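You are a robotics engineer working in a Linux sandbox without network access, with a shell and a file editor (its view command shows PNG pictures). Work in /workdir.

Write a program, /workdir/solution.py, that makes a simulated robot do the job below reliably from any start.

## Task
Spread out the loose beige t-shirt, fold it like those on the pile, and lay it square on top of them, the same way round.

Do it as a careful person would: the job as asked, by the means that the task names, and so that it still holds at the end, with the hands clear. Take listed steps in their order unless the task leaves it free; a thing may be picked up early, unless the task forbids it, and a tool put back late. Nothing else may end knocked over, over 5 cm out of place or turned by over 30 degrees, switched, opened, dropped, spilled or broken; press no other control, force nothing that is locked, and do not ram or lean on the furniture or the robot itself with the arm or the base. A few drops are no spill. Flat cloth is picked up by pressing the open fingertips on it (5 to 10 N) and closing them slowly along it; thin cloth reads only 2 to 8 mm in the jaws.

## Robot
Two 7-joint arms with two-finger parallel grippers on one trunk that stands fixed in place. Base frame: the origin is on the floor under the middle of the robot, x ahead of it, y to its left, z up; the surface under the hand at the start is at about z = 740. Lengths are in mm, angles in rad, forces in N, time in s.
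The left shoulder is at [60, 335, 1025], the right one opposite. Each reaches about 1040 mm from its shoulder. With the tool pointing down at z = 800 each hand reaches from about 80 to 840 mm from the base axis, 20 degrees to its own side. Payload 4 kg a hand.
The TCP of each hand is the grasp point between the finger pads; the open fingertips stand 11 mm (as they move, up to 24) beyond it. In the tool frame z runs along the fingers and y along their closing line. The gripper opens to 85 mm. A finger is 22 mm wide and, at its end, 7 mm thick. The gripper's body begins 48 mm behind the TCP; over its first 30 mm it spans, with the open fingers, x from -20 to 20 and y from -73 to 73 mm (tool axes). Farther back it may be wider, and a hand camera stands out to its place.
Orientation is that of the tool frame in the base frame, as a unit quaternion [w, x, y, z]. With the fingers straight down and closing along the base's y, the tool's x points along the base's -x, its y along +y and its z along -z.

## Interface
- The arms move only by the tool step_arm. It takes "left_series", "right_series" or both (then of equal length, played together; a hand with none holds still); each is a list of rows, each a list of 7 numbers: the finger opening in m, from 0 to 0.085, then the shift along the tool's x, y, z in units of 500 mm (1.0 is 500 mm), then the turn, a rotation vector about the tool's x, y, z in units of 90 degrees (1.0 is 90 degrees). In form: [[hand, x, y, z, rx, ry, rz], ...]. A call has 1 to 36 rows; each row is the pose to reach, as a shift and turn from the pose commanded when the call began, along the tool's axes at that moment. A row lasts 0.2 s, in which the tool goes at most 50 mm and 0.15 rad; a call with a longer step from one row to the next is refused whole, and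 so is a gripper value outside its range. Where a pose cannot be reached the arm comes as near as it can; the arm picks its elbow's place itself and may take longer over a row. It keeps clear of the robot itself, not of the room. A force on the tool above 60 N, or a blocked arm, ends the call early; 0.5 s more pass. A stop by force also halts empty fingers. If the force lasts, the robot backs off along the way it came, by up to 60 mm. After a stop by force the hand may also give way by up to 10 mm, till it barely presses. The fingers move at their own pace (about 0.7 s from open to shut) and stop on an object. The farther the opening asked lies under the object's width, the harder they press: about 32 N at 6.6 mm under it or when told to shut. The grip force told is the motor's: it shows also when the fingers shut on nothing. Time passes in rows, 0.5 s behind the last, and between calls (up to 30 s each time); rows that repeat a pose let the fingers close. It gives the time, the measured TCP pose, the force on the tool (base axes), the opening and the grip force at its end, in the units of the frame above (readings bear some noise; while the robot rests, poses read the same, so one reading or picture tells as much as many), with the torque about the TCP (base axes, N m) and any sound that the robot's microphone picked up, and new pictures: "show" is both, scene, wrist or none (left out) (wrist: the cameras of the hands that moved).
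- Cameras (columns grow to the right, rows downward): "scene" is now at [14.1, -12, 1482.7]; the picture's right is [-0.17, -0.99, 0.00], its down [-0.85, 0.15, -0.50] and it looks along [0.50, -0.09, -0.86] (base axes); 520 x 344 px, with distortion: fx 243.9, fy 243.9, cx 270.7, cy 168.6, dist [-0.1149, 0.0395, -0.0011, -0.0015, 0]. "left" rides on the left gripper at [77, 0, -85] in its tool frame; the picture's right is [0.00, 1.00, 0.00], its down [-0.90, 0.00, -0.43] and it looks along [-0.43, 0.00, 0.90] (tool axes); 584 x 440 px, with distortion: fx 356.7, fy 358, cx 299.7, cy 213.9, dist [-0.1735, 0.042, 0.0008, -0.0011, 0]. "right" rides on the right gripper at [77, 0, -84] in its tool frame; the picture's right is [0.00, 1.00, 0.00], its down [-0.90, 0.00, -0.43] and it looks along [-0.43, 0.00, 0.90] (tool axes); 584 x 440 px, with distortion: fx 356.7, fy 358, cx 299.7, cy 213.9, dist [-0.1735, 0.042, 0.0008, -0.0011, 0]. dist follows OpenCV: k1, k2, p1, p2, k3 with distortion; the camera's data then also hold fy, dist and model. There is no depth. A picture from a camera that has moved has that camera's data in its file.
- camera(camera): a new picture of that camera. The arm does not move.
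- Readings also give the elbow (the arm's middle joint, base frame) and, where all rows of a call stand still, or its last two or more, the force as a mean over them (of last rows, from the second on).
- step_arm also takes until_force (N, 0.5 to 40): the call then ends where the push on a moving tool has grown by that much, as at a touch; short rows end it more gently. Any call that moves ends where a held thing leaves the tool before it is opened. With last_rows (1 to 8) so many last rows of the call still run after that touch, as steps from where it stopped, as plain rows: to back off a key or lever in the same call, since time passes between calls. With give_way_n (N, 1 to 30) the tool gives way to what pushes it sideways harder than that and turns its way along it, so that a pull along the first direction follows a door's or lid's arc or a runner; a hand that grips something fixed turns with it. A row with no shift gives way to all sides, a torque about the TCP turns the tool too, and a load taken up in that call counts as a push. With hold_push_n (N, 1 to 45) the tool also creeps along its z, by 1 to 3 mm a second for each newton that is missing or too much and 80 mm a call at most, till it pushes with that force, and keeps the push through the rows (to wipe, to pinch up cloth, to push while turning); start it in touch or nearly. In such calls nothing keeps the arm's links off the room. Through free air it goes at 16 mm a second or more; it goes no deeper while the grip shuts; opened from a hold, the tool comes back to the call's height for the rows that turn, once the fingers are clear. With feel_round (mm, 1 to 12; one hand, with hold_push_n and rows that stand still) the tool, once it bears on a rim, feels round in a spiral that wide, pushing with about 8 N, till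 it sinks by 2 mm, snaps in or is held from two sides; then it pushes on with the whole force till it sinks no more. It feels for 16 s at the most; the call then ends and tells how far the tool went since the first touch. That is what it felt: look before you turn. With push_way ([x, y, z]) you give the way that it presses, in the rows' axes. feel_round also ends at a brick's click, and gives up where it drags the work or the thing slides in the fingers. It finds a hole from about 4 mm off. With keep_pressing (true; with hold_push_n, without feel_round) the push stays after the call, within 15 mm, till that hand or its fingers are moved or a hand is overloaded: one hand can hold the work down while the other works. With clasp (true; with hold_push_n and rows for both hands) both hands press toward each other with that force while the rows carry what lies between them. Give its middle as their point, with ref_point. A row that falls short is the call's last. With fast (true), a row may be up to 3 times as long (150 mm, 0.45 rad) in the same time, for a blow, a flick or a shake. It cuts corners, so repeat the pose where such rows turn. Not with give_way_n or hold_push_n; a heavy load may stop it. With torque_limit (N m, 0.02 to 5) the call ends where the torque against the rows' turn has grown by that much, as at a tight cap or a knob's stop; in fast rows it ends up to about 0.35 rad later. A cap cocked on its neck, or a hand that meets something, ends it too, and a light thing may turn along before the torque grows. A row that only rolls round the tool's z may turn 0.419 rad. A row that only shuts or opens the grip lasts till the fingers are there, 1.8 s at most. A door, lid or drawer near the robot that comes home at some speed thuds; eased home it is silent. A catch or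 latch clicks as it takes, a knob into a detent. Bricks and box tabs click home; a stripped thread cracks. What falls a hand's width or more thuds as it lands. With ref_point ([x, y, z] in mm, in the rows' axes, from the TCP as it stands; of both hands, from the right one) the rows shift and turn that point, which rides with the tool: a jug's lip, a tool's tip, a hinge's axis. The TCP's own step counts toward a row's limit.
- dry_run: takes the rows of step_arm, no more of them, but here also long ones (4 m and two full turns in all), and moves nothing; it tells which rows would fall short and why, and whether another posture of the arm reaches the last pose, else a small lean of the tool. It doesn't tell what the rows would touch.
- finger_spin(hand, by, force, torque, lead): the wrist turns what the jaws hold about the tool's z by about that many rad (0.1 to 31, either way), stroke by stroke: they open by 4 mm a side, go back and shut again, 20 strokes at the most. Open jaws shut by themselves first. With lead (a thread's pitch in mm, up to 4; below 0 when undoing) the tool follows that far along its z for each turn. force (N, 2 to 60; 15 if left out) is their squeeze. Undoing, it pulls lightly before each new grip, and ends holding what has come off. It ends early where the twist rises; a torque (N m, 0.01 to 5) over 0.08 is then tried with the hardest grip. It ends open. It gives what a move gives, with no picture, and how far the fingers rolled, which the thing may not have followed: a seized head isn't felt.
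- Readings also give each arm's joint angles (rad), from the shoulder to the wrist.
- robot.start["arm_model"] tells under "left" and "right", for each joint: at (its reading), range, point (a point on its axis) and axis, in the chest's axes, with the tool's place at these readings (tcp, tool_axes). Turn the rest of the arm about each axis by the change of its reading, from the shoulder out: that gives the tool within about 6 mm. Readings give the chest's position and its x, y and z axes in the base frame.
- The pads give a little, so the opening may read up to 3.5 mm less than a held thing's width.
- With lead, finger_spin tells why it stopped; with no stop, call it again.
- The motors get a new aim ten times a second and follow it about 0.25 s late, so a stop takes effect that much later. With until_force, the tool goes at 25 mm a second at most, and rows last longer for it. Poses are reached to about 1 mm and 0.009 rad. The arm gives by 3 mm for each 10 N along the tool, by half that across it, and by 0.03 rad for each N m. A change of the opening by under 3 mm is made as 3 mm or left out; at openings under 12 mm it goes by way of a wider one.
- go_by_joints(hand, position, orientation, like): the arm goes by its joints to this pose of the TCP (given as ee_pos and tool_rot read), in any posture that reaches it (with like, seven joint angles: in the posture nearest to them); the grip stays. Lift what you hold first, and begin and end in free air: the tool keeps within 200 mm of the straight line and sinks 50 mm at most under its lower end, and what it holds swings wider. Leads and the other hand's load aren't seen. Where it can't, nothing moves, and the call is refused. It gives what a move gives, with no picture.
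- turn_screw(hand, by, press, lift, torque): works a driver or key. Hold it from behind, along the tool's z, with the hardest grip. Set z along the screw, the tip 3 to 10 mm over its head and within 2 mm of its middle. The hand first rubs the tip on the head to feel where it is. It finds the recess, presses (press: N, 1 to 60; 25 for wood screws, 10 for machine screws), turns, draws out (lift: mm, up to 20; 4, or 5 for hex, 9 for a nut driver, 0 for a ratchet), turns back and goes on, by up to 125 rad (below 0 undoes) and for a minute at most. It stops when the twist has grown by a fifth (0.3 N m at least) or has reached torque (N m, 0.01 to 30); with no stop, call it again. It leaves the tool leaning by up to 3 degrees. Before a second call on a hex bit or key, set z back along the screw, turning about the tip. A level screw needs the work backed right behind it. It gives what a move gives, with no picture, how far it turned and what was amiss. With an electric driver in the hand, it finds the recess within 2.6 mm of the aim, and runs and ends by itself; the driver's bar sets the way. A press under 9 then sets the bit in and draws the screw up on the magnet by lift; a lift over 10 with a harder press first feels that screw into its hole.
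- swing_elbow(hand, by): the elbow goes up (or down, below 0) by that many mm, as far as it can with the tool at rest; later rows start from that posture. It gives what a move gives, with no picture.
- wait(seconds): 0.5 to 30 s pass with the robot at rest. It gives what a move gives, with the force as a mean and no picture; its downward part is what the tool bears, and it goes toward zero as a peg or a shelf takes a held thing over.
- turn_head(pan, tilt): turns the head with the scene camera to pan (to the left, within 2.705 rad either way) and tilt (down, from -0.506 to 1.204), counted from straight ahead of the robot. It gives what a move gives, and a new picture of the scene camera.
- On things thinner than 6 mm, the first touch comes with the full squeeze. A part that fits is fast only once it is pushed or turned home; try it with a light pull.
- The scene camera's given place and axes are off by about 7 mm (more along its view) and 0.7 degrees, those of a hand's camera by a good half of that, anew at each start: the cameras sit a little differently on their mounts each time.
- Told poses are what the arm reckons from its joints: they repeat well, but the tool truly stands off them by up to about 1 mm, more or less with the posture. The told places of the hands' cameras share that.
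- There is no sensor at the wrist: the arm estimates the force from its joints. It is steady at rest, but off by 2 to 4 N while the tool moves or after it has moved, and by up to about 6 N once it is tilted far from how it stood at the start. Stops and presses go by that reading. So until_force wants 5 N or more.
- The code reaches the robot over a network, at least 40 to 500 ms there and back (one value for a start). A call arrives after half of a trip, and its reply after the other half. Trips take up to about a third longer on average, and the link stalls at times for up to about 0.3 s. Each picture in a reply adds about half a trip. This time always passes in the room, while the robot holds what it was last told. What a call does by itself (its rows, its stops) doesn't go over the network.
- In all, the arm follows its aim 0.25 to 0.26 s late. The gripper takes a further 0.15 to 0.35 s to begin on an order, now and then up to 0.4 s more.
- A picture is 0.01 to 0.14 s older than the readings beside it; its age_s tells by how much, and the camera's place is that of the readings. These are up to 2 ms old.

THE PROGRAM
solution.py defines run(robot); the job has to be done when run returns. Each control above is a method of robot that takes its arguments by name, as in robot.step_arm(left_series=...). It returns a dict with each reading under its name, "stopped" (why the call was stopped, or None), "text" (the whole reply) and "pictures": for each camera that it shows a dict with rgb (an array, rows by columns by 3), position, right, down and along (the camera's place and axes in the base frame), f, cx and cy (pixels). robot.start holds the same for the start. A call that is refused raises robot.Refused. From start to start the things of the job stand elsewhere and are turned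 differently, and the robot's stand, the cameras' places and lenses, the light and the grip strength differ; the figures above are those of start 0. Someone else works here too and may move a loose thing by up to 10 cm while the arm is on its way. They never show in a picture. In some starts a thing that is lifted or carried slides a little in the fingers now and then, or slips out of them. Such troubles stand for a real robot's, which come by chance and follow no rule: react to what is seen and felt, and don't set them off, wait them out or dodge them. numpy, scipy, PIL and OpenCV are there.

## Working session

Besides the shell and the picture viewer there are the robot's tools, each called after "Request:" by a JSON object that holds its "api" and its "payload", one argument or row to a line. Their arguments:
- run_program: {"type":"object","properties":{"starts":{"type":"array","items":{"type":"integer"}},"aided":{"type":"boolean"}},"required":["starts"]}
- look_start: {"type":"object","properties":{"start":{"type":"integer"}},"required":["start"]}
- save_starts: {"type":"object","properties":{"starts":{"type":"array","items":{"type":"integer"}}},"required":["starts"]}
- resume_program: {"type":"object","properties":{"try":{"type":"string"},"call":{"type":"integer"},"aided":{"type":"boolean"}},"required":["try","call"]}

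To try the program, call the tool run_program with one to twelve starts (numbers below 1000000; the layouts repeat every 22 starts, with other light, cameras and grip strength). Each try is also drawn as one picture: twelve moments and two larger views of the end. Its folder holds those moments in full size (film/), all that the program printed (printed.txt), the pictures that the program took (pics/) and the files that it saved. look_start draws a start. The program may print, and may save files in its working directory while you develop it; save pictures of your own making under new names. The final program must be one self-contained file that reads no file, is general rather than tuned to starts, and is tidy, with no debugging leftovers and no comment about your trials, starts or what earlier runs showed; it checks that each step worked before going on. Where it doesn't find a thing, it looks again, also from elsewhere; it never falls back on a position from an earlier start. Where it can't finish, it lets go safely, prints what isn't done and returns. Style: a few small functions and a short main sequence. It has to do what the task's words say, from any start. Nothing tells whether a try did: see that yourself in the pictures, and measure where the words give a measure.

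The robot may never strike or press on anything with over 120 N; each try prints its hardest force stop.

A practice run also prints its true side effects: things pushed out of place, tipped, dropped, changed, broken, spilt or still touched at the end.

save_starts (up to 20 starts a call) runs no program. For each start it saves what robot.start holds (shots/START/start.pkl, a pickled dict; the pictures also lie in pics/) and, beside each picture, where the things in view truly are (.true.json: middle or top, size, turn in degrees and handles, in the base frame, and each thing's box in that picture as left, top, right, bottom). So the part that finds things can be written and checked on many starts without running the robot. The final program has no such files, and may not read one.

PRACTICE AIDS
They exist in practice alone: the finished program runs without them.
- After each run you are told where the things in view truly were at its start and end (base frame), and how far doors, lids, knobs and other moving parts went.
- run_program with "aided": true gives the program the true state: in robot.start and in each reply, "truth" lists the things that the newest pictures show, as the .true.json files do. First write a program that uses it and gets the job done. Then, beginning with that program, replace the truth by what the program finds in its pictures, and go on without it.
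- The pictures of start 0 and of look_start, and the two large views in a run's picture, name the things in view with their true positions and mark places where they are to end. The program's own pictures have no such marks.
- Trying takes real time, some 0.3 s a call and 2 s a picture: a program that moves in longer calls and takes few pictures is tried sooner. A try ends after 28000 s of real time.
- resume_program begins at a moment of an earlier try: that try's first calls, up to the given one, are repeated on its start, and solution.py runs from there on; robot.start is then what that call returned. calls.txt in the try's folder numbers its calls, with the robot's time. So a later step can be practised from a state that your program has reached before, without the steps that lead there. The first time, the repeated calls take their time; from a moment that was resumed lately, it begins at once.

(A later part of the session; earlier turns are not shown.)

```bash
cd /workdir && wc -l p1.py p2.py dbg.py && cat p1.py
```

```text
  274 p1.py
  479 p2.py
   38 dbg.py
  791 total
"""Spread out the loose t-shirt, fold it like those on the pile and lay it on top of them.

Lengths are in mm and angles in degrees. A shirt's own frame has its origin at the back of the
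neck, x toward the collar and y to the left.
"""
from contextlib import suppress

import cv2
import numpy as np
from scipy import ndimage
from scipy.optimize import least_squares
from scipy.spatial import cKDTree
from scipy.spatial.transform import Rotation

TABLE = 740.0
CLOTH = TABLE + 6                 # height of the outline of a shirt that lies on the table
HANDS = ('left', 'right')
SIDE = {'left': 1, 'right': -1}
AXES = ('right', 'down', 'along')

CELL = 2.0                        # pictures are redrawn from above on this grid
GRID = np.stack(np.meshgrid(np.arange(100, 1050, CELL), np.arange(-900, 700, CELL), indexing='ij'), -1)

PEAK, HEM, HALF_WIDTH = 21, -675, 245
HALF = [(0, 0), (2, 45), (PEAK, 76), (3, 96), (-6, 143), (-32, 205), (-147, 362), (-272, 278),
        (-250, 240), (HEM, HALF_WIDTH)]
PATTERN = np.array(HALF + [(x, -y) for x, y in HALF[:0:-1]], float)

# A crease is (heading of its normal, distance from the neck). What lies beyond a stray crease is
# turned over on top; what lies beyond any other is out of sight.
STRAY = {'hem': (194, 335), 'sleeve': (-70, 172)}
LEFT, RIGHT, WHOLE, HALVED = {'left': (90, 135)}, {'right': (-90, 135)}, {'end': (180, 640)}, {'end': (180, 345)}
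SHAPES = {
    'heaped': STRAY,
    'hem up': {'hem': STRAY['hem']},
    'sleeve in': {'sleeve': STRAY['sleeve'], **WHOLE},
    'flat': WHOLE,
    'left folded': {**LEFT, **WHOLE},
    'right folded': {**RIGHT, **WHOLE},
    'strip': {**LEFT, **RIGHT, **WHOLE},
    'folded': {**LEFT, **RIGHT, **HALVED},
}


class Trouble(Exception):
    """A step did not go as planned."""


def heading(angle):
    return np.array([np.cos(np.radians(angle)), np.sin(np.radians(angle))])


def turn(angle):
    return np.array([heading(angle), heading(angle + 90)]).T


# ---------------------------------------------------------------- pictures

def remounted(picture, error):
    """The picture with its camera shifted and turned, in its own axes, by a mounting error."""
    axes = np.array([picture[k] for k in AXES]).T
    turned = axes @ Rotation.from_rotvec(error[3:]).as_matrix()
    return dict(picture, position=picture['position'] + axes @ error[:3], **dict(zip(AXES, turned.T)))


def rays_to(picture, points, z):
    points = np.concatenate([points, np.full(points.shape[:-1] + (1,), z)], -1)
    return (points - picture['position']) @ np.array([picture[k] for k in AXES]).T


def where_rays_land(picture, rays, z):
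    rays, eye = rays @ np.array([picture[k] for k in AXES]), picture['position']
    return (eye + rays * (z - eye[2]) / rays[:, 2:])[:, :2]


def top_view(picture, z):
    """The plane at height z as seen from above, and which of its cells the camera sees."""
    rays = rays_to(picture, GRID, z)
    x, y = (np.clip(rays[..., i] / np.maximum(rays[..., 2], 1), -2, 2) for i in (0, 1))
    k1, k2, p1, p2, k3 = picture['dist']
    r2 = x * x + y * y
    bend = 1 + r2 * (k1 + r2 * (k2 + r2 * k3))
    u = picture['cx'] + picture['f'] * (x * bend + 2 * p1 * x * y + p2 * (r2 + 2 * x * x))
    v = picture['cy'] + picture['fy'] * (y * bend + 2 * p2 * x * y + p1 * (r2 + 2 * y * y))
    rows, columns = picture['rgb'].shape[:2]
    seen = (r2 < 3) & (u > 2) & (u < columns - 3) & (v > 2) & (v < rows - 3)
    if picture['camera'] in HANDS:
        seen &= y < np.clip(np.abs(x) - 0.08, 0.08, 0.3)          # the shut fingers hide the rest
    u, v = (np.where(seen, w, -9).astype(np.float32) for w in (u, v))
    rgb = cv2.GaussianBlur(picture['rgb'].astype(np.float32), (0, 0), 0.6)
    return cv2.remap(rgb, u, v, cv2.INTER_LINEAR), seen


def cloth_in(rgb, seen, dimmest=0.6):
    """The beige cells, judged against the warmest colour in view."""
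    warmth = rgb[..., 0] - rgb[..., 2]
    if not seen.any() or np.percentile(warmth[seen], 98) < 8:
        return np.zeros_like(seen)
    share = rgb / np.median(rgb[seen & (warmth >= 0.75 * np.percentile(warmth[seen], 98))], 0)
    light = share.mean(-1)
    tint = cv2.GaussianBlur(share[..., 0] - share[..., 2], (0, 0), 1) / np.maximum(light, 0.05)
    return ndimage.binary_fill_holes(ndimage.binary_opening(seen & (light > dimmest) & (tint > -0.11), iterations=2))


def patches_in(cloth):
    """The separate pieces of cloth, largest first."""
    labels, count = ndimage.label(ndimage.binary_opening(cloth, iterations=7))
    cores = [labels == k for k in range(1, count + 1)]
    cores = sorted((c for c in cores if c.sum() * CELL ** 2 > 60 ** 2), key=np.sum, reverse=True)
    return [ndimage.binary_dilation(c, iterations=12, mask=cloth) for c in cores]


def outline_of(patch, seen):
    """Points on the patch's edge, without those where the view cuts it off."""
    contours = cv2.findContours(patch.astype(np.uint8), cv2.RETR_EXTERNAL, cv2.CHAIN_APPROX_NONE)[0]
    columns, rows = np.vstack(contours)[:, 0].T
    return GRID[rows, columns][ndimage.binary_erosion(seen, iterations=3)[rows, columns]]


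def outline_near(picture, place, z):
    rgb, seen = top_view(picture, z)
    close = np.linalg.norm(GRID - place, axis=-1) < 200
    patch = max(patches_in(cloth_in(rgb, seen)), key=lambda p: (p & close).sum(), default=None)
    if patch is None or not (patch & close).any():
        raise Trouble(f"the {picture['camera']} camera shows no cloth where it should")
    return outline_of(patch, seen)


def mounting_errors(scene, hand_pictures, place):
    """The errors of the three cameras that make all their views of one outline agree."""
    names = ('scene',) + HANDS
    spread = np.outer([1, 0.55, 0.55], [3.5, 3.5, 5, 0.007, 0.007, 0.007])
    line = outline_near(scene, place, CLOTH)
    stretches = [line[i] for i in cKDTree(line).query_ball_point(line, 8) if len(i) > 3]
    normals = np.array([np.linalg.eigh(np.cov(s.T))[1][:, 0] for s in stretches])
    views = [(scene, rays_to(scene, np.array([s.mean(0) for s in stretches]), CLOTH))]
    views += [(p, rays_to(p, outline_near(p, place, CLOTH)[::5], CLOTH)) for p in hand_pictures]

    def landed(x):
        errors = dict(zip(names, x.reshape(3, 6) * spread))
        points = [where_rays_land(remounted(p, errors[p['camera']]), rays, CLOTH) for p, rays in views]
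        return points[0], np.vstack(points[1:])

    def disagreement(x, match, weight):
        theirs, ours = landed(x)
        return np.r_[((ours - theirs[match]) * normals[match]).sum(1) * weight, x]

    x = np.zeros(18)
    for slack in (40, 20, 10, 6, 4, 4):
        theirs, ours = landed(x)
        apart, match = cKDTree(theirs).query(ours)
        x = least_squares(disagreement, x, args=(match, 0.25 / np.hypot(1, (apart / slack) ** 2))).x
    return dict(zip(names, x.reshape(3, 6) * spread))


def far_edge_of_table(scene, place):
    """The x of the sharpest change of colour beyond a place on the table."""
    rgb, seen = top_view(scene, TABLE)
    bare = seen & ~ndimage.binary_dilation(cloth_in(rgb, seen), iterations=5)
    bare &= np.abs(GRID[..., 1] - place[1]) < 250
    change = np.linalg.norm(ndimage.gaussian_filter1d(rgb, 2, axis=0, order=1), axis=-1)
    rows = [i for i in range(len(GRID)) if GRID[i, 0, 0] > place[0] and bare[i].sum() > 60]
    return GRID[max(rows, key=lambda i: np.median(change[i, bare[i]])), 0, 0]


def height_of_top(first, second, place):
    """The height at which two views of the cloth around a place show the same markings."""
    around = (np.abs(GRID - place) < [130, 90]).all(-1)

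    def likeness(z):
        (a, seen_a), (b, seen_b) = top_view(first, z), top_view(second, z)
        return np.corrcoef(*(v.mean(-1)[around & seen_a & seen_b] for v in (a, b)))[0, 1]

    rough = max(np.arange(TABLE + 8, TABLE + 130, 12), key=likeness)
    return max(rough + np.arange(-8, 9, 4), key=likeness)


# ---------------------------------------------------------------- the shirt's shape

def mirror(points, crease):
    normal = heading(crease[0])
    return points - 2 * np.multiply.outer(np.dot(points, normal) - crease[1], normal)


def cut(polygon, normal, distance):
    """The part of a polygon that lies short of a line."""
    beyond, kept = polygon @ normal - distance, []
    for i, point in enumerate(polygon):
        if (beyond[i - 1] < 0) != (beyond[i] < 0):
            kept.append(point + (polygon[i - 1] - point) * beyond[i] / (beyond[i] - beyond[i - 1]))
        if beyond[i] < 0:
            kept.append(point)
    return np.array(kept).reshape(-1, 2)


def beyond_polygon(points, polygon):
    """Distance from the polygon's edge, below zero inside it."""
    edges = np.roll(polygon, -1, 0) - polygon
    offsets = points[:, None] - polygon
    along = np.clip((offsets * edges).sum(-1) / ((edges ** 2).sum(-1) + 1e-9), 0, 1)
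    distance = np.linalg.norm(offsets - along[..., None] * edges, axis=-1).min(1)
    straddles = (offsets[..., 1] < 0) != (offsets[..., 1] < edges[:, 1])
    leftward = (edges[:, 0] * offsets[..., 1] - edges[:, 1] * offsets[..., 0]) * edges[:, 1] > 0
    return np.where((straddles & leftward).sum(1) % 2, -distance, distance)


class Shirt:
    """The sewing pattern, creased into one of the shapes and fitted to an outline."""

    def __init__(self, outline, shape):
        self.outline, self.shape = outline, shape
        self.slack = np.array([(4 if name in STRAY else 0.1, 15) for name in SHAPES[shape]])
        guesses = [self.guess(angle) for angle in range(-45, 46, 9)]
        best = min(guesses, key=lambda x: np.abs(self.gaps(x)).mean())
        limit = np.r_[[np.inf] * 3, [3] * self.slack.size]
        best = least_squares(self.cost, best, bounds=(-limit, limit), loss='soft_l1', x_scale='jac', max_nfev=30).x
        self.misfit = np.sqrt(np.mean(self.gaps(best) ** 2))

    def guess(self, angle):
        """Parameters that put the pattern, at this heading, within the outline's bounds."""
        x = np.r_[0, 0, angle, np.zeros(self.slack.size)]
        self.gaps(x)
        seen, model = self.outline @ turn(angle), np.vstack(self.pieces)
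        x[:2] = turn(angle) @ (seen.min(0) + seen.max(0) - model.min(0) - model.max(0)) / 2
        return x

    def gaps(self, x):
        """Take on these parameters; tell how far the outline lies outside the model."""
        self.neck, self.angle = x[:2], x[2]
        changes = x[3:].reshape(-1, 2) * self.slack
        self.creases = {name: crease + change for (name, crease), change in zip(SHAPES[self.shape].items(), changes)}
        self.pieces = [PATTERN]
        for name, (angle, distance) in self.creases.items():
            flaps = [cut(p, -heading(angle), -distance) for p in self.pieces if name in STRAY]
            kept = [cut(p, heading(angle), distance) for p in self.pieces]
            self.pieces = [p for p in kept + [mirror(p, (angle, distance)) for p in flaps] if len(p) > 2]
        points = self.own(self.outline[::4])
        return np.min([np.full(len(points), 999)] + [beyond_polygon(points, p) for p in self.pieces], 0)

    def cost(self, x):
        return np.r_[self.gaps(x) / 5, x[3:]]

    def at(self, x, y):
        return self.neck + turn(self.angle) @ [x, y]

    def own(self, points):
        return (points - self.neck) @ turn(self.angle)

    def turned_over(self, name, x, y):
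        """Where a point of the pattern beyond the named crease has come to lie."""
        return self.at(*mirror(np.array([x, y], float), self.creases[name]))

    def edge(self, point, outward):
        """How far out from a point the outline really runs; zero where none runs near it."""
        out, aside = ((self.outline - point) @ turn(outward)).T
        close = (np.abs(aside) < 15) & (np.abs(out) < 35)
        return np.percentile(out[close], 70) if close.sum() > 4 else 0.0

    def side(self, hand, x):
        """How far from the middle line a folded side really lies, at that distance along the shirt."""
        crease = self.creases[hand][1]
        return crease + self.edge(self.at(x, SIDE[hand] * crease), self.angle + 90 * SIDE[hand])

    def bounds(self):
        """The near, far, right and left end of a shirt with both sides folded, in its own frame."""
        return -self.creases['end'][1], PEAK, -self.creases['right'][1], self.creases['left'][1]

    def size(self):
        near, far, right, left = self.bounds()
        return np.array([far - near, left - right])

    def middle(self):
        near, far, right, left = self.bounds()
        return self.at((near + far) / 2, (right + left) / 2)
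```

```bash
cd /workdir && cat p2.py
```

```text
# ---------------------------------------------------------------- the arms

UP = np.array([0, 0, 1.0])
HAND_LENGTH, WRIST_NEAREST, WRIST_FARTHEST = 310, 265, 708
ELBOW_UP = [0, 0.6, 0, 1.4, 0, 1.1, 0]


def swing(lean, toward):
    """The turn that swings hanging fingertips toward a heading."""
    return Rotation.from_rotvec(np.radians(lean) * np.r_[heading(toward - 90), 0])


def tool(yaw=180, lean=0, toward=0):
    """Fingers down with the camera facing yaw - 180, their tips then swung toward a heading."""
    return swing(lean, toward) * Rotation.from_euler('z', yaw, degrees=True) * Rotation.from_quat([0, 1, 0, 0])


def shoulder(hand):
    return np.array([60, 335 * SIDE[hand], 1025.0])


def within_reach(hand, place, attitude):
    """The attitude, tilted as little as is needed to bring the wrist within the arm's reach."""
    way, fingers = place - shoulder(hand), attitude.apply(UP)
    length = np.linalg.norm(way)
    angle = np.arccos(np.clip(fingers @ way / length, -1, 1))
    cosines = (length ** 2 + HAND_LENGTH ** 2 - np.square([WRIST_NEAREST, WRIST_FARTHEST])) / (2 * HAND_LENGTH * length)
    axis = np.cross(fingers, way)
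    excess = angle - np.clip(angle, *np.arccos(np.clip(cosines, -1, 1)))
    return Rotation.from_rotvec(excess * axis / np.linalg.norm(axis)) * attitude


def level(hand, spot, yaw, lean=0):
    """An attitude that reaches the spot with both fingertips equally low, leaning about as asked."""
    for angle in sorted(range(-60, 61, 2), key=lambda a: abs(a - lean)):
        attitude = tool(yaw, angle, yaw - 180)
        wrists = np.array([[*spot, TABLE + 30], [*spot, TABLE + 70]]) - HAND_LENGTH * attitude.apply(UP)
        reach = np.linalg.norm(wrists - shoulder(hand), axis=1)
        if WRIST_NEAREST + 5 < reach.min() and reach.max() < WRIST_FARTHEST - 8:
            return attitude
    return tool(yaw, lean, yaw - 180)


def rows_between(start, goal, step):
    """Poses for the hands, one row apart, along straight lines."""
    def apart(a, b):
        return max(max(np.linalg.norm(a[h][0] - b[h][0]) / step, (a[h][1].inv() * b[h][1]).magnitude() / 0.135)
                   for h in a)

    def pose(hand, share):
        (p0, q0), (p1, q1) = start[hand], goal[hand]
        place = p0 + share * (p1 - p0)
        return place, within_reach(hand, place, q0 * Rotation.from_rotvec(share * (q0.inv() * q1).as_rotvec()))

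    rows, share, stride = [{h: pose(h, 0) for h in start}], 0, 1 / np.ceil(max(1, apart(start, goal)))
    while share < 1 - 1e-9:
        for more in min(stride, 1 - share) * 0.7 ** np.arange(20):
            row = {h: pose(h, share + more) for h in start}
            if apart(rows[-1], row) <= 1.03:
                break
        rows.append(row)
        share += more
    return rows[1:]


class Arms:
    """Moves of one or both hands; a pose is (place of the TCP, attitude)."""

    def __init__(self, robot):
        self.robot, self.state = robot, robot.start
        self.gap = {h: float(np.clip(robot.start[h + '_finger_gap'], 0, 85)) for h in HANDS}

    def pose(self, hand):
        return np.array(self.state[hand + '_ee_pos'], float), Rotation.from_quat(np.roll(self.state[hand + '_tool_rot'], -1))

    def call(self, series, **options):
        self.state = self.robot.step_arm(**{h + '_series': rows for h, rows in series.items()}, **options)
        if self.state['stopped']:
            raise Trouble(self.state['stopped'])

    def row(self, hand, place, attitude):
        p0, q0 = self.pose(hand)
        shift, spin = q0.inv().apply(place - p0) / 500, (q0.inv() * attitude).as_rotvec() / (np.pi / 2)
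        return [self.gap[hand] / 1000, *shift.tolist(), *spin.tolist()]

    def follow(self, paths, step=45, gap=None, rest=0, show='none', **options):
        """Lead the hands together through their lists of poses."""
        if gap is not None:
            self.gap.update(dict.fromkeys(paths, gap))
        stations = [{h: self.pose(h) for h in paths}]
        stations += [{h: (np.array(p, float), q) for h, (p, q) in zip(paths, poses)} for poses in zip(*paths.values())]
        rows = [row for a, b in zip(stations, stations[1:]) for row in rows_between(a, b, step)]
        rows += rows[-1:] * rest
        while rows:
            turned = [max((self.pose(h)[1].inv() * row[h][1]).magnitude() for h in paths) for row in rows[:36]]
            count = next((i for i, angle in enumerate(turned) if i and angle > 2.8), len(turned))
            now, rows = rows[:count], rows[count:]
            self.call({h: [self.row(h, *row[h]) for row in now] for h in paths}, show='none' if rows else show, **options)
            if any(np.linalg.norm((self.pose(h)[0] - now[-1][h][0])[:2]) > 25 for h in paths):
                raise Trouble('a hand fell short of its goal')

    def go(self, poses, **options):
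        self.follow({h: [pose] for h, pose in poses.items()}, **options)

    def shift(self, shifts, **options):
        """Lead the hands through lists of shifts from where they are."""
        self.follow({h: [(self.pose(h)[0] + s, self.pose(h)[1]) for s in path] for h, path in shifts.items()}, **options)

    def grip(self, hands, gap, rows=1, **options):
        self.gap.update(dict.fromkeys(hands, gap))
        self.call({h: [[gap / 1000, 0, 0, 0, 0, 0, 0]] * rows for h in hands}, show='none', **options)

    def hover(self, spots, gap, height=TABLE + 75, **options):
        """Bring the fingertips over spots, each given as (x and y, attitude)."""
        self.go({h: ([*(p - q.apply(8 * UP)[:2]), height], q) for h, (p, q) in spots.items()}, gap=gap, **options)

    def press(self, spots, gap, force):
        """Set the open fingertips on the cloth; returns the options that keep up the push."""
        dip = max(abs(q.apply([0, 0.4 * gap, 0])[2]) for _, q in spots.values())
        self.hover(spots, gap, TABLE + 31 + dip + 3 * (force < 5), step=15, rest=2)
        way = np.sum([self.pose(h)[1].inv().apply(-UP) for h in spots], 0)
        offset = np.mean([self.state[h + '_force'][2] for h in spots])
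        push = {'hold_push_n': float(np.clip(force + offset, 1, 14)), 'push_way': (way / np.linalg.norm(way)).tolist()}
        self.grip(spots, gap, rows=3 + (force >= 5), **push)
        return push

    def pinch(self, spots, gap, inward, force=7, enough=3, sweep=0):
        """Pinch up the cloth; a hand that gets too little of it tries again farther toward inward.

        With a sweep, the open fingers first slide that far inward, to scoop up an edge.
        """
        ways = {h: (inward - p) / np.linalg.norm(inward - p) for h, (p, _) in spots.items()}
        for least in (enough, enough, 1.5):
            push = self.press(spots, gap, force)
            if sweep:
                self.shift({h: [[*(sweep * ways[h]), 0]] for h in spots}, step=8, **push)
            if sweep or gap > 55:
                self.grip(spots, 28, rows=4, **push)
            self.grip(spots, 0, **push)
            missed = [h for h in spots if self.state[h + '_finger_gap'] < least]
            if not missed:
                return
            self.release(missed, gap, 45)
            spots = {h: (p + 10 * ways[h], q) for h, (p, q) in spots.items() if h in missed}
            force = min(force + 2, 10)
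            self.hover(spots, gap)
        raise Trouble('the fingers got no cloth')

    def release(self, hands, gap, rise=90):
        self.grip(hands, gap)
        self.shift({h: [rise * UP] for h in hands})

    def parked(self, hand):
        return np.array([560, 480 * SIDE[hand], 1120.0]), tool()

    def unfurl(self, hands):
        """Bring the arms, from whatever posture, out of the head's view with their elbows up."""
        for hand in sorted(hands, key=lambda h: -SIDE[h] * self.pose(h)[0][1]):
            place, attitude = self.parked(hand)
            self.state = self.robot.go_by_joints(hand=hand, position=place.tolist(), like=ELBOW_UP,
                                                 orientation=np.roll(attitude.as_quat(), 1).tolist())

    def park(self):
        """Take the hands up and out of the head's view, the nearer one first."""
        for hand in sorted(HANDS, key=lambda h: self.pose(h)[0][0]):
            place, attitude = self.pose(hand)
            if np.linalg.norm(place - self.parked(hand)[0]) > 20:
                above = np.r_[place[:2], max(place[2], TABLE + 180)]
                for rising in (attitude, tool()):
                    with suppress(Trouble):
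                        self.follow({hand: [(above, rising), self.parked(hand)]})
                        break
                self.unfurl([hand])

    def let_go(self):
        """Set down whatever cloth is held and take the hands away."""
        shut = [h for h in HANDS if self.gap[h] == 0]
        holding = [h for h in shut if self.state[h + '_finger_gap'] > 1]
        if holding:
            self.shift({h: [min(0, TABLE + 85 - self.pose(h)[0][2]) * UP] for h in holding})
        if shut:
            self.release(shut, 40, 60)
        self.park()


# ---------------------------------------------------------------- the workplace

class Bench:
    """What the cameras tell about the table, the pile and the loose shirt."""

    HEAD_POSES = ((0, 1.0), (-0.3, 1.0), (0.3, 1.0), (0, 0.8))

    def __init__(self, robot, arms):
        self.robot, self.arms = robot, arms
        self.errors = {name: np.zeros(6) for name in ('scene',) + HANDS}
        self.free = np.ones(GRID.shape[:2], bool)
        self.shapes = list(SHAPES)

    def picture(self, camera):
        """The camera's picture in the latest reply."""
        picture = self.arms.state['pictures'][camera]
        placed = {k: np.array(picture[k], float) for k in ('position',) + AXES}
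        return remounted(dict(picture, camera=camera, **placed), self.errors[camera])

    def cloth_patches(self, least):
        """Look with the head, from other angles if need be, till so many pieces of cloth show."""
        self.arms.park()
        for pan, tilt in self.HEAD_POSES:
            self.arms.state = self.robot.turn_head(pan=pan, tilt=tilt)
            self.scene = self.picture('scene')
            rgb, self.seen = top_view(self.scene, CLOTH)
            patches = patches_in(cloth_in(rgb, self.seen) & self.free)
            if len(patches) >= least:
                self.patch = patches[0]
                return patches
        raise Trouble('the shirts are not to be seen')

    def disturbed(self):
        """Whether the shirt's edges, where the arms leave them in view, have shifted since the last full look."""
        now, before = (np.dstack(np.gradient(ndimage.gaussian_filter(c.astype(np.float32), 2)))
                       for c in (cloth_in(*top_view(self.picture('scene'), CLOTH)), self.patch))
        match = cv2.matchTemplate(np.pad(now, ((60, 60), (60, 60), (0, 0))), before, cv2.TM_CCORR)
        return match[60, 60] < 0.8 * match.max()

    def hangs_level(self, drop):
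        """Whether the latest scene picture shows the cloth in the two hands ending equally far below both."""
        places = [self.arms.pose(h)[0] - [0, 15 * SIDE[h], drop] for h in HANDS]
        cloth = np.any(patches_in(cloth_in(*top_view(self.picture('scene'), places[0][2]), dimmest=0.43)), 0)
        ends = [np.min(GRID[cloth & (np.abs(GRID - p[:2]) < [200, 4]).all(-1), 0] - p[0], initial=200) for p in places]
        return max(ends) < 100 and np.ptp(ends) < 60

    def survey(self):
        """True up the cameras on the loose shirt, then find the table's far edge and the pile."""
        for _ in range(3):
            place = GRID[self.cloth_patches(2)[0]].mean(0)
            pictures = []
            for ahead, twist in ((130, 0), (0, 90), (-40, 0)):
                self.arms.go({h: ([*(place + [ahead, 40 + 190 * SIDE[h]]), TABLE + 340], tool(180 + twist * SIDE[h]))
                              for h in HANDS}, gap=0, show='wrist')
                pictures += [self.picture(h) for h in HANDS]
            self.arms.park()
            self.arms.state['pictures'] = self.robot.camera(camera='scene')['pictures']
            if not self.disturbed():
                break
        else:
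            raise Trouble('the shirt does not lie still')
        self.errors = mounting_errors(self.scene, pictures, place)
        loose, pile = (GRID[p].mean(0) for p in self.cloth_patches(2)[:2])
        self.far_edge = far_edge_of_table(self.scene, loose)
        picture = self.from_above(pile, TABLE + 30)
        self.top = height_of_top(self.scene, picture, pile)
        self.measure_pile(picture, pile)

    def from_above(self, place, z):
        self.arms.go({'right': ([*(place - [62, 0]), z + 500], tool(180, 15))}, gap=0, show='wrist')
        return self.picture('right')

    def measure_pile(self, picture, place):
        self.pile = Shirt(outline_near(picture, place, self.top - 6), 'folded')
        if self.pile.misfit > 12:
            raise Trouble('the pile is not to be made out')
        self.free = (np.abs((GRID - self.pile.middle()) @ turn(self.pile.angle) - [15, -25]) > self.pile.size() / 2 + 40).any(-1)

    def shirt(self):
        """The loose shirt, in the shape that fits its outline best of those it may have by now."""
        outline = outline_of(self.cloth_patches(1)[0], self.seen & self.free)
        shirt = min((Shirt(outline, shape) for shape in self.shapes), key=lambda s: s.misfit + 3 * len(s.creases))
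        self.shapes = self.shapes[max(0, self.shapes.index(shirt.shape) - 2):]
        return shirt

    def approach(self, spots, gap):
        """Hover over the spots, and make sure that nothing has been moved meanwhile."""
        self.arms.hover(spots, gap, show='scene')
        if self.disturbed():
            raise Trouble('the cloth has been moved')


# ---------------------------------------------------------------- the steps

def working_place(bench, shirt):
    """Where the neck should lie for the shirt to be spread out between the pile and the table's edges."""
    return np.array([bench.far_edge - (82 if 'hem' in shirt.creases else 45), bench.pile.middle()[1] + 495])


def slide(arms, bench, shirt):
    """Draw the shirt by its shoulders to the working place, square to the table."""
    own = {'left': (-55, 185), 'right': (-50, -150)}
    spots = {h: (shirt.at(*own[h]), tool(180, 35)) for h in HANDS}
    goal = working_place(bench, shirt)
    goal[0] += np.clip(goal[0] - shirt.neck[0], 0, 8 if 'hem' in shirt.creases else 16)
    bench.approach(spots, 40)
    push = arms.press(spots, 40, 6)
    arms.shift({h: [[*(goal + own[h] - spots[h][0]), 0]] for h in HANDS}, step=20, **push)
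    arms.shift({h: [70 * UP] for h in HANDS})


def turn_out_sleeve(arms, bench, shirt):
    """Take the sleeve that lies on the shirt by its cuff and lay it out to the side."""
    angle, cuff = shirt.angle, shirt.turned_over('sleeve', -162, -333)
    spots = {'right': (cuff, tool(angle + 166))}
    bench.approach(spots, 40)
    arms.pinch(spots, 40, shirt.turned_over('sleeve', -130, -230), force=4)
    end = np.r_[shirt.at(-141, -368), TABLE + 32]
    crest = (arms.pose('right')[0] + end) / 2 + 105 * UP
    arms.follow({'right': [(crest, tool(angle + 198, 15, 30)), (end, tool(angle + 231, 30, 30))]}, step=30)
    arms.grip(['right'], 40)
    arms.shift({'right': [[31, -25, 0], [31, -25, 70]]}, step=15)


def free_left_corner(arms, bench, shirt, yaw):
    """Draw the turned-up hem back till its left corner is off the sleeve, and take that corner."""
    way = turn(yaw) @ [-125, 65]
    arms.shift({'left': [[*(0.15 * way), 20], [*way, 20]], 'right': [[*(0.15 * way), 40], [*way, 90]]}, step=20)
    arms.release(['left'], 40, 70)
    expected = shirt.turned_over('hem', HEM, HALF_WIDTH) + way + turn(yaw) @ [-20, -30]
    arms.hover({'left': (expected, tool(270 + yaw))}, 0, TABLE + 200, show='wrist')
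    outline = outline_near(bench.picture('left'), expected, CLOTH)
    outline = outline[np.linalg.norm(outline - expected, axis=1) < 70]
    if not len(outline):
        raise Trouble('the corner of the hem is not to be seen')
    corner = outline[np.argmax(outline @ heading(yaw + 68))] + turn(yaw) @ [-14, -13]
    spots = {'left': (corner, level('left', corner, 270 + yaw))}
    arms.hover(spots, 50)
    arms.pinch(spots, 50, corner + turn(yaw) @ [-100, -100])


def turn_down_hem(arms, bench, shirt):
    """Take both corners of the hem that lies up over the chest and lay it down toward the robot."""
    angle = shirt.angle
    yaw = angle + 2 * (shirt.creases['hem'][0] - 180)
    left, right = shirt.at(-328, 268), shirt.turned_over('hem', HEM + 22, -220)
    left += (shirt.edge(left, yaw + 90) - 10) * heading(yaw + 90)
    right += turn(yaw) @ [shirt.edge(right, yaw) - 18, 28 - shirt.edge(right - 10 * heading(yaw), yaw - 90)]
    spots = {'left': (left, tool(270 + yaw)), 'right': (right, level('right', right, 180 + yaw, 30))}
    bench.approach(spots, 40)
    arms.pinch(spots, 40, shirt.at(-250, 50), enough=2.2)
    free_left_corner(arms, bench, shirt, yaw)
    paths = {}
    for hand, crest, height, yaws in (('left', (-410, 245), 235, (270 + yaw, 270 + angle)),
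                                      ('right', (-305, -204), 345, (180 + yaw, 90 + angle))):
        start, attitude = arms.pose(hand)
        crest = np.r_[shirt.at(*crest), TABLE + height]
        end = np.r_[np.maximum(shirt.at(HEM + 15, 226 * SIDE[hand]), [172, -np.inf]), TABLE + 62]
        paths[hand] = [(start + 0.3 * (crest - start), attitude), (crest, tool(np.mean(yaws))), (end, tool(yaws[1]))]
    arms.follow(paths, step=38)
    arms.release(HANDS, 50, 130)
    arms.go({h: ([450, 400 * SIDE[h], 1050], tool(180 + 30 * SIDE[h])) for h in HANDS})


def fold_side(arms, bench, shirt):
    """Lift a side by its fold line till it hangs free, and lay it back under the body."""
    width = bench.pile.size()[1]
    if shirt.shape == 'flat':
        far = 'left' if shirt.neck[1] < 0 else 'right'
        line, taper, beyond = width / 2 - 24, 7, max(25, abs(shirt.neck[1]))
    else:
        far, done = ('right', 'left') if 'left' in shirt.creases else ('left', 'right')
        line, taper, beyond = np.clip(width - 30 - shirt.creases[done][1], width / 2 - 30, width / 2 + 10), 11, 25
    side, near = SIDE[far], HANDS[far == 'left']
    ends = {far: (-45, line), near: (max(HEM + 60, 45 - shirt.creases['end'][1]), line - taper)}
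    spots = {h: (shirt.at(x, side * y), 180 + shirt.angle, 35 * (h == far)) for h, (x, y) in ends.items()}
    spots = {h: (p, level(h, p, yaw, lean)) for h, (p, yaw, lean) in spots.items()}
    arms.hover({near: spots[near]}, 66, TABLE + 160)
    bench.approach(spots, 66)
    arms.pinch(spots, 66, shirt.at(-330, side * line))
    paths = {}
    for hand, lift, taut in ((far, 230, 9), (near, 135, -12)):
        stations = ((0, -0.15 * lift, 0.25 * lift), (0, -lift, lift), (0, -lift, 0.85 * lift),
                    (taut, 0, 10), (taut, beyond, 6))
        paths[hand] = [[*(turn(shirt.angle) @ [x, side * y]), z] for x, y, z in stations]
    arms.shift(paths, step=32)
    arms.release(HANDS, 25)


def scooping(hand, angle):
    """The attitude in which a hand's outer finger gets under a side edge."""
    return tool(180 + angle, 25, angle - 90 * SIDE[hand])


def scoop(arms, bench, shirt, x, **options):
    """Take the shirt by both side edges, with all its layers, at that distance along it."""
    spots = {h: (shirt.at(x, SIDE[h] * (shirt.side(h, x) - 10)), scooping(h, shirt.angle)) for h in HANDS}
    bench.approach(spots, 50)
    arms.pinch(spots, 50, (spots['left'][0] + spots['right'][0]) / 2, force=6, **options)


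def comb_out(arms, angle):
    """Let go of the side edges, and stroke them flat on the way out."""
    arms.grip(HANDS, 30)
    arms.shift({h: [[*(out * heading(angle + 90 * SIDE[h])), up] for out, up in ((35, 5), (60, 60))] for h in HANDS}, step=15)


def fold_in_half(arms, bench, shirt):
    """Lift the strip across its middle, in line with its ends, and draw it back over its lower half."""
    scoop(arms, bench, shirt, PEAK - bench.pile.size()[0] + 5, sweep=5, enough=1.8)
    held = np.array([SIDE[h] * shirt.own(arms.pose(h)[0][:2])[1] for h in HANDS])
    straight = np.array([(shirt.side(h, -60) + shirt.side(h, HEM + 75)) / 2 - 18 for h in HANDS])
    taut = straight - held + max(0, 13 - np.sum(straight - held)) / 2
    stations = ((30, 55), (240, 185), (230, 170), (20, 140), (-150, 100), (-235, 26), (-260, 18))
    arms.shift({h: [[*(turn(shirt.angle) @ [x, SIDE[h] * y]), z] for x, z in stations] for h, y in zip(HANDS, taut)}, step=35)
    comb_out(arms, shirt.angle)


def lay_on_pile(arms, bench, shirt):
    """Scoop the folded shirt up below its shoulders, hem included, and lay it on the pile from its near edge on."""
    bench.measure_pile(bench.from_above(bench.pile.middle(), bench.top), bench.pile.middle())
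    place, pile, top = shirt.middle(), bench.pile, bench.top
    shirt = Shirt(outline_near(bench.from_above(place, TABLE + 20), place, TABLE + 12), 'folded')
    length = shirt.creases['end'][1]
    hang = np.clip(-HEM - length - 68, length - 105, length - 70)
    scoop(arms, bench, shirt, hang - length, sweep=22, enough=5)
    own = {h: (arms.pose(h)[0][:2] - shirt.middle()) @ turn(shirt.angle) + [0, 8 * SIDE[h]] for h in HANDS}

    def carry(over, stations, **options):
        """A station is: how far short of its place over that shirt a hand is, how high, and how far it tips the collar up."""
        arms.follow({h: [([*(over.middle() + turn(over.angle) @ (own[h] - [back, 0])), z],
                          swing(tip, over.angle) * scooping(h, over.angle))
                         for back, z, tip in stations] for h in HANDS}, step=28, **options)

    lift = [(15, TABLE + 70, 10), (0.6 * hang, TABLE + 20 + 0.85 * hang, 30), (0.7 * hang, top + 100 + hang, 38)]
    carry(shirt, lift, show='scene')
    if not bench.hangs_level(hang):
        carry(shirt, [lift[1], (15, TABLE + 100, 38), (5, TABLE + 45, 23)])
        raise Trouble('a hand does not hold all layers')
    carry(pile, [(hang - 12, top + 100 + hang, 38), (hang - 12, top + 22 + hang, 38),
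                 (0.5 * hang + 4, top + 22 + 0.7 * hang, 38), (18, top + 97, 38), (5, top + 47, 23)])
    comb_out(arms, pile.angle)


def check_pile(arms, bench):
    """Look from above whether the shirt lies within the edges of the pile."""
    arms.park()
    pile = bench.pile
    outline = outline_near(bench.from_above(pile.middle(), bench.top + 20), pile.middle(), bench.top + 20)
    overhang = (np.abs((outline - pile.middle()) @ turn(pile.angle)) - pile.size() / 2).max()
    if overhang > 28:
        raise Trouble(f'the shirt is on the pile, but stands out by {overhang:.0f} mm')


def next_step(bench, shirt):
    if shirt.misfit > 25:
        raise Trouble('the shirt lies in a shape that I cannot work from')
    if shirt.shape in ('heaped', 'hem up', 'sleeve in', 'flat'):
        off = np.r_[shirt.neck - working_place(bench, shirt), shirt.angle]
        if (np.abs(off) > np.array([22, 35, 5]) * (2 if shirt.shape == 'hem up' else 1)).any():
            return slide
    return {'heaped': turn_out_sleeve, 'sleeve in': turn_out_sleeve, 'hem up': turn_down_hem, 'flat': fold_side,
            'left folded': fold_side, 'right folded': fold_side, 'strip': fold_in_half, 'folded': lay_on_pile}[shirt.shape]


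def fold_and_pile(arms, bench):
    """Look at the shirt and do what its shape calls for, till it is on the pile."""
    for _ in range(16):
        shirt = bench.shirt()
        step = next_step(bench, shirt)
        try:
            step(arms, bench, shirt)
            if step is lay_on_pile:
                return
        except Trouble as trouble:
            print(f'{step.__name__}: {trouble}; looking again')
            arms.let_go()
    raise Trouble(f'the shirt is still on the table ({shirt.shape})')


def run(robot):
    arms = Arms(robot)
    bench = Bench(robot, arms)
    try:
        arms.unfurl(HANDS)
        bench.survey()
        fold_and_pile(arms, bench)
        check_pile(arms, bench)
    except (Trouble, robot.Refused) as trouble:
        print(f'Not done: {trouble}')
    with suppress(Trouble, robot.Refused):
        arms.let_go()
```

```bash
cd /workdir && cat dbg.py && cat st.sh && cat tg.py && cat ed.py
```

```text
# ---- practice logging
import pickle as _pk, time as _tm, sys as _sys, traceback as _tb
_LOG=open('log.txt','w'); _PICS=[]
np.set_printoptions(precision=1,suppress=True,linewidth=200)
def _log(*a): print(*a,file=_LOG,flush=True)
def _who():
    f=_sys._getframe(2); n=[]
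    while f and f.f_code.co_name not in('run','_main'): n.append(f.f_code.co_name); f=f.f_back
    n=[x for x in n if x not in('call','follow','go','<dictcomp>','<genexpr>','<listcomp>','_shirt','fold_and_pile')][::-1]; return '.'.join(n)
class _Robot:
    def __init__(s,r): s._r=r; s.start=r.start; s.Refused=r.Refused; s.n=0
    def __getattr__(s,name):
        def f(**kw):
            t0=_tm.time(); tag=_who()
            try: o=getattr(s._r,name)(**kw)
            except s.Refused as e: _log('REFUSED',tag,e); raise
            s.n+=1
            if 'left_ee_pos' in o:
                keep=[l for l in o['text'].split('\n') if 'reach' in l or 'short' in l or 'slid' in l or 'sound' in l]
                _log(f"[{s.n}] {tag} t={o['t']} real={_tm.time()-t0:.0f}",*[f"{h[0]}:{np.round(o[h+'_ee_pos']).astype(int).tolist()} F{np.round(o[h+'_force']).astype(int).tolist()} g{o[h+'_finger_gap']} J{np.round(o.get(h+'_joint angles',[0]*7),1)[[0,2,4,6]].tolist()}" for h in HANDS],o['stopped'] or '',*keep)
            if o.get('pictures'): _PICS.append({'t':o.get('t'),'pictures':o['pictures'],'truth':o.get('truth'),'tag':tag,'n':s.n})
            return o
        return f
_oshirt=Bench.shirt
def _shirt(b):
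    s=_oshirt(b); _PICS[-1]['tag']=s.shape; _PICS[-1]['errors']=b.errors
    _log('SEE',s.shape,round(s.misfit,1),s.neck,round(s.angle,1),{k:round(float(v[1])) for k,v in s.creases.items()},'far',b.far_edge,'top',b.top,'pile',b.pile.middle(),b.pile.size(),round(b.pile.angle,1))
    for t in _PICS[-1]['truth'] or []:
        if 'own_corners' in t: _log('   truth',np.int_(t['own_corners']).tolist(),t['neck'],t['lies_open'],t['top_z'])
    return s
Bench.shirt=_shirt
_main=run
def run(robot):
    try: _main(_Robot(robot))
    except Exception: _log('CRASH',_tb.format_exc())
    finally: _pk.dump(_PICS,open('log.pkl','wb'))
for r in runs/$1_*; do echo "${r##*start}: $(grep SEE $r/log.txt | awk '{printf "%s ", $2}') | $(cat $r/printed.txt | cut -c1-150 | tr '\n' ';') $(grep CRASH $r/log.txt)"; done
# tg.py RUN tag[:cam[:n]] box res cols [starts] ; box relative to (xe, pile_y+490), or with prefix p relative to the pile's middle
import sys,glob,re
from lib import *
PILES=[[469, -594], [419, -444], [419, -494], [469, -494], [419, -494], [419, -494], [419, -494], [419, -494], [419, -494], [419, -394], [419, -494], [469, -594], [419, -494], [419, -544], [419, -544], [419, -394], [419, -494], [419, -494], [469, -594], [419, -494], [419, -544], [419, -494]]
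runs=sorted(glob.glob(f'runs/{int(sys.argv[1]):03d}_*'),key=lambda s:int(re.findall(r'\d+',s)[-1]))
onp=sys.argv[3][0]=='p'; raw=sys.argv[3]=='raw'
rel=None if raw else [int(v) for v in sys.argv[3].lstrip('p').split(',')]; res=float(sys.argv[4]); cols=int(sys.argv[5]); ims=[]
only=[int(v) for v in sys.argv[6].split(',')] if len(sys.argv)>6 else None
for r in runs:
    k=int(r.split('start')[-1])
    if only and k not in only: continue
    p=PILES[k%22]; c=p if onp else (p[0]-229,p[1]+490)
    L=[l for l in pickle.load(open(r+'/log.pkl','rb')) if l['pictures']]
    for it in sys.argv[2].split(','):
        tag,cam,n=(it.split(':')+['scene','0'][len(it.split(':'))-1:])
        P=[l for l in L if cam in l['pictures'] and l['tag']==tag]
        if len(P)<=max(int(n),0): continue
        pic=P[int(n)]['pictures'][cam]
        if raw: im=cv2.resize(pic['rgb'],None,fx=1/res,fy=1/res,interpolation=cv2.INTER_AREA)
        else:
            box=(c[0]+rel[0],c[0]+rel[1],c[1]+rel[2],c[1]+rel[3]); im=grid(ortho(pic,792 if onp else 745,box,res)[0],box,res)
            if onp: cv2.rectangle(im,(int((rel[3]-143)/res),int((rel[1]-186)/res)),(int((rel[3]+143)/res),int((rel[1]+186)/res)),(0,255,0))
        cv2.putText(im,f"{k} {it}",(45,32),0,.55,(255,0,0),2); ims.append(im)
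H=max(i.shape[0] for i in ims); W=max(i.shape[1] for i in ims); ims=[np.pad(i,((0,H-i.shape[0]),(0,W-i.shape[1]),(0,0))) for i in ims]
while len(ims)%cols: ims.append(np.zeros_like(ims[0]))
save('pics/s.png',np.vstack([np.hstack(ims[i:i+cols]) for i in range(0,len(ims),cols)]))
class F:
    def __init__(s,n): s.n=n; s.s=open(n).read()
    def rep(s,a,b):
        assert s.s.count(a)==1,(s.s.count(a),a); s.s=s.s.replace(a,b); open(s.n,'w').write(s.s)
    def between(s,a,b,new): i=s.s.index(a); s.rep(s.s[i:s.s.index(b,i)],new)
```

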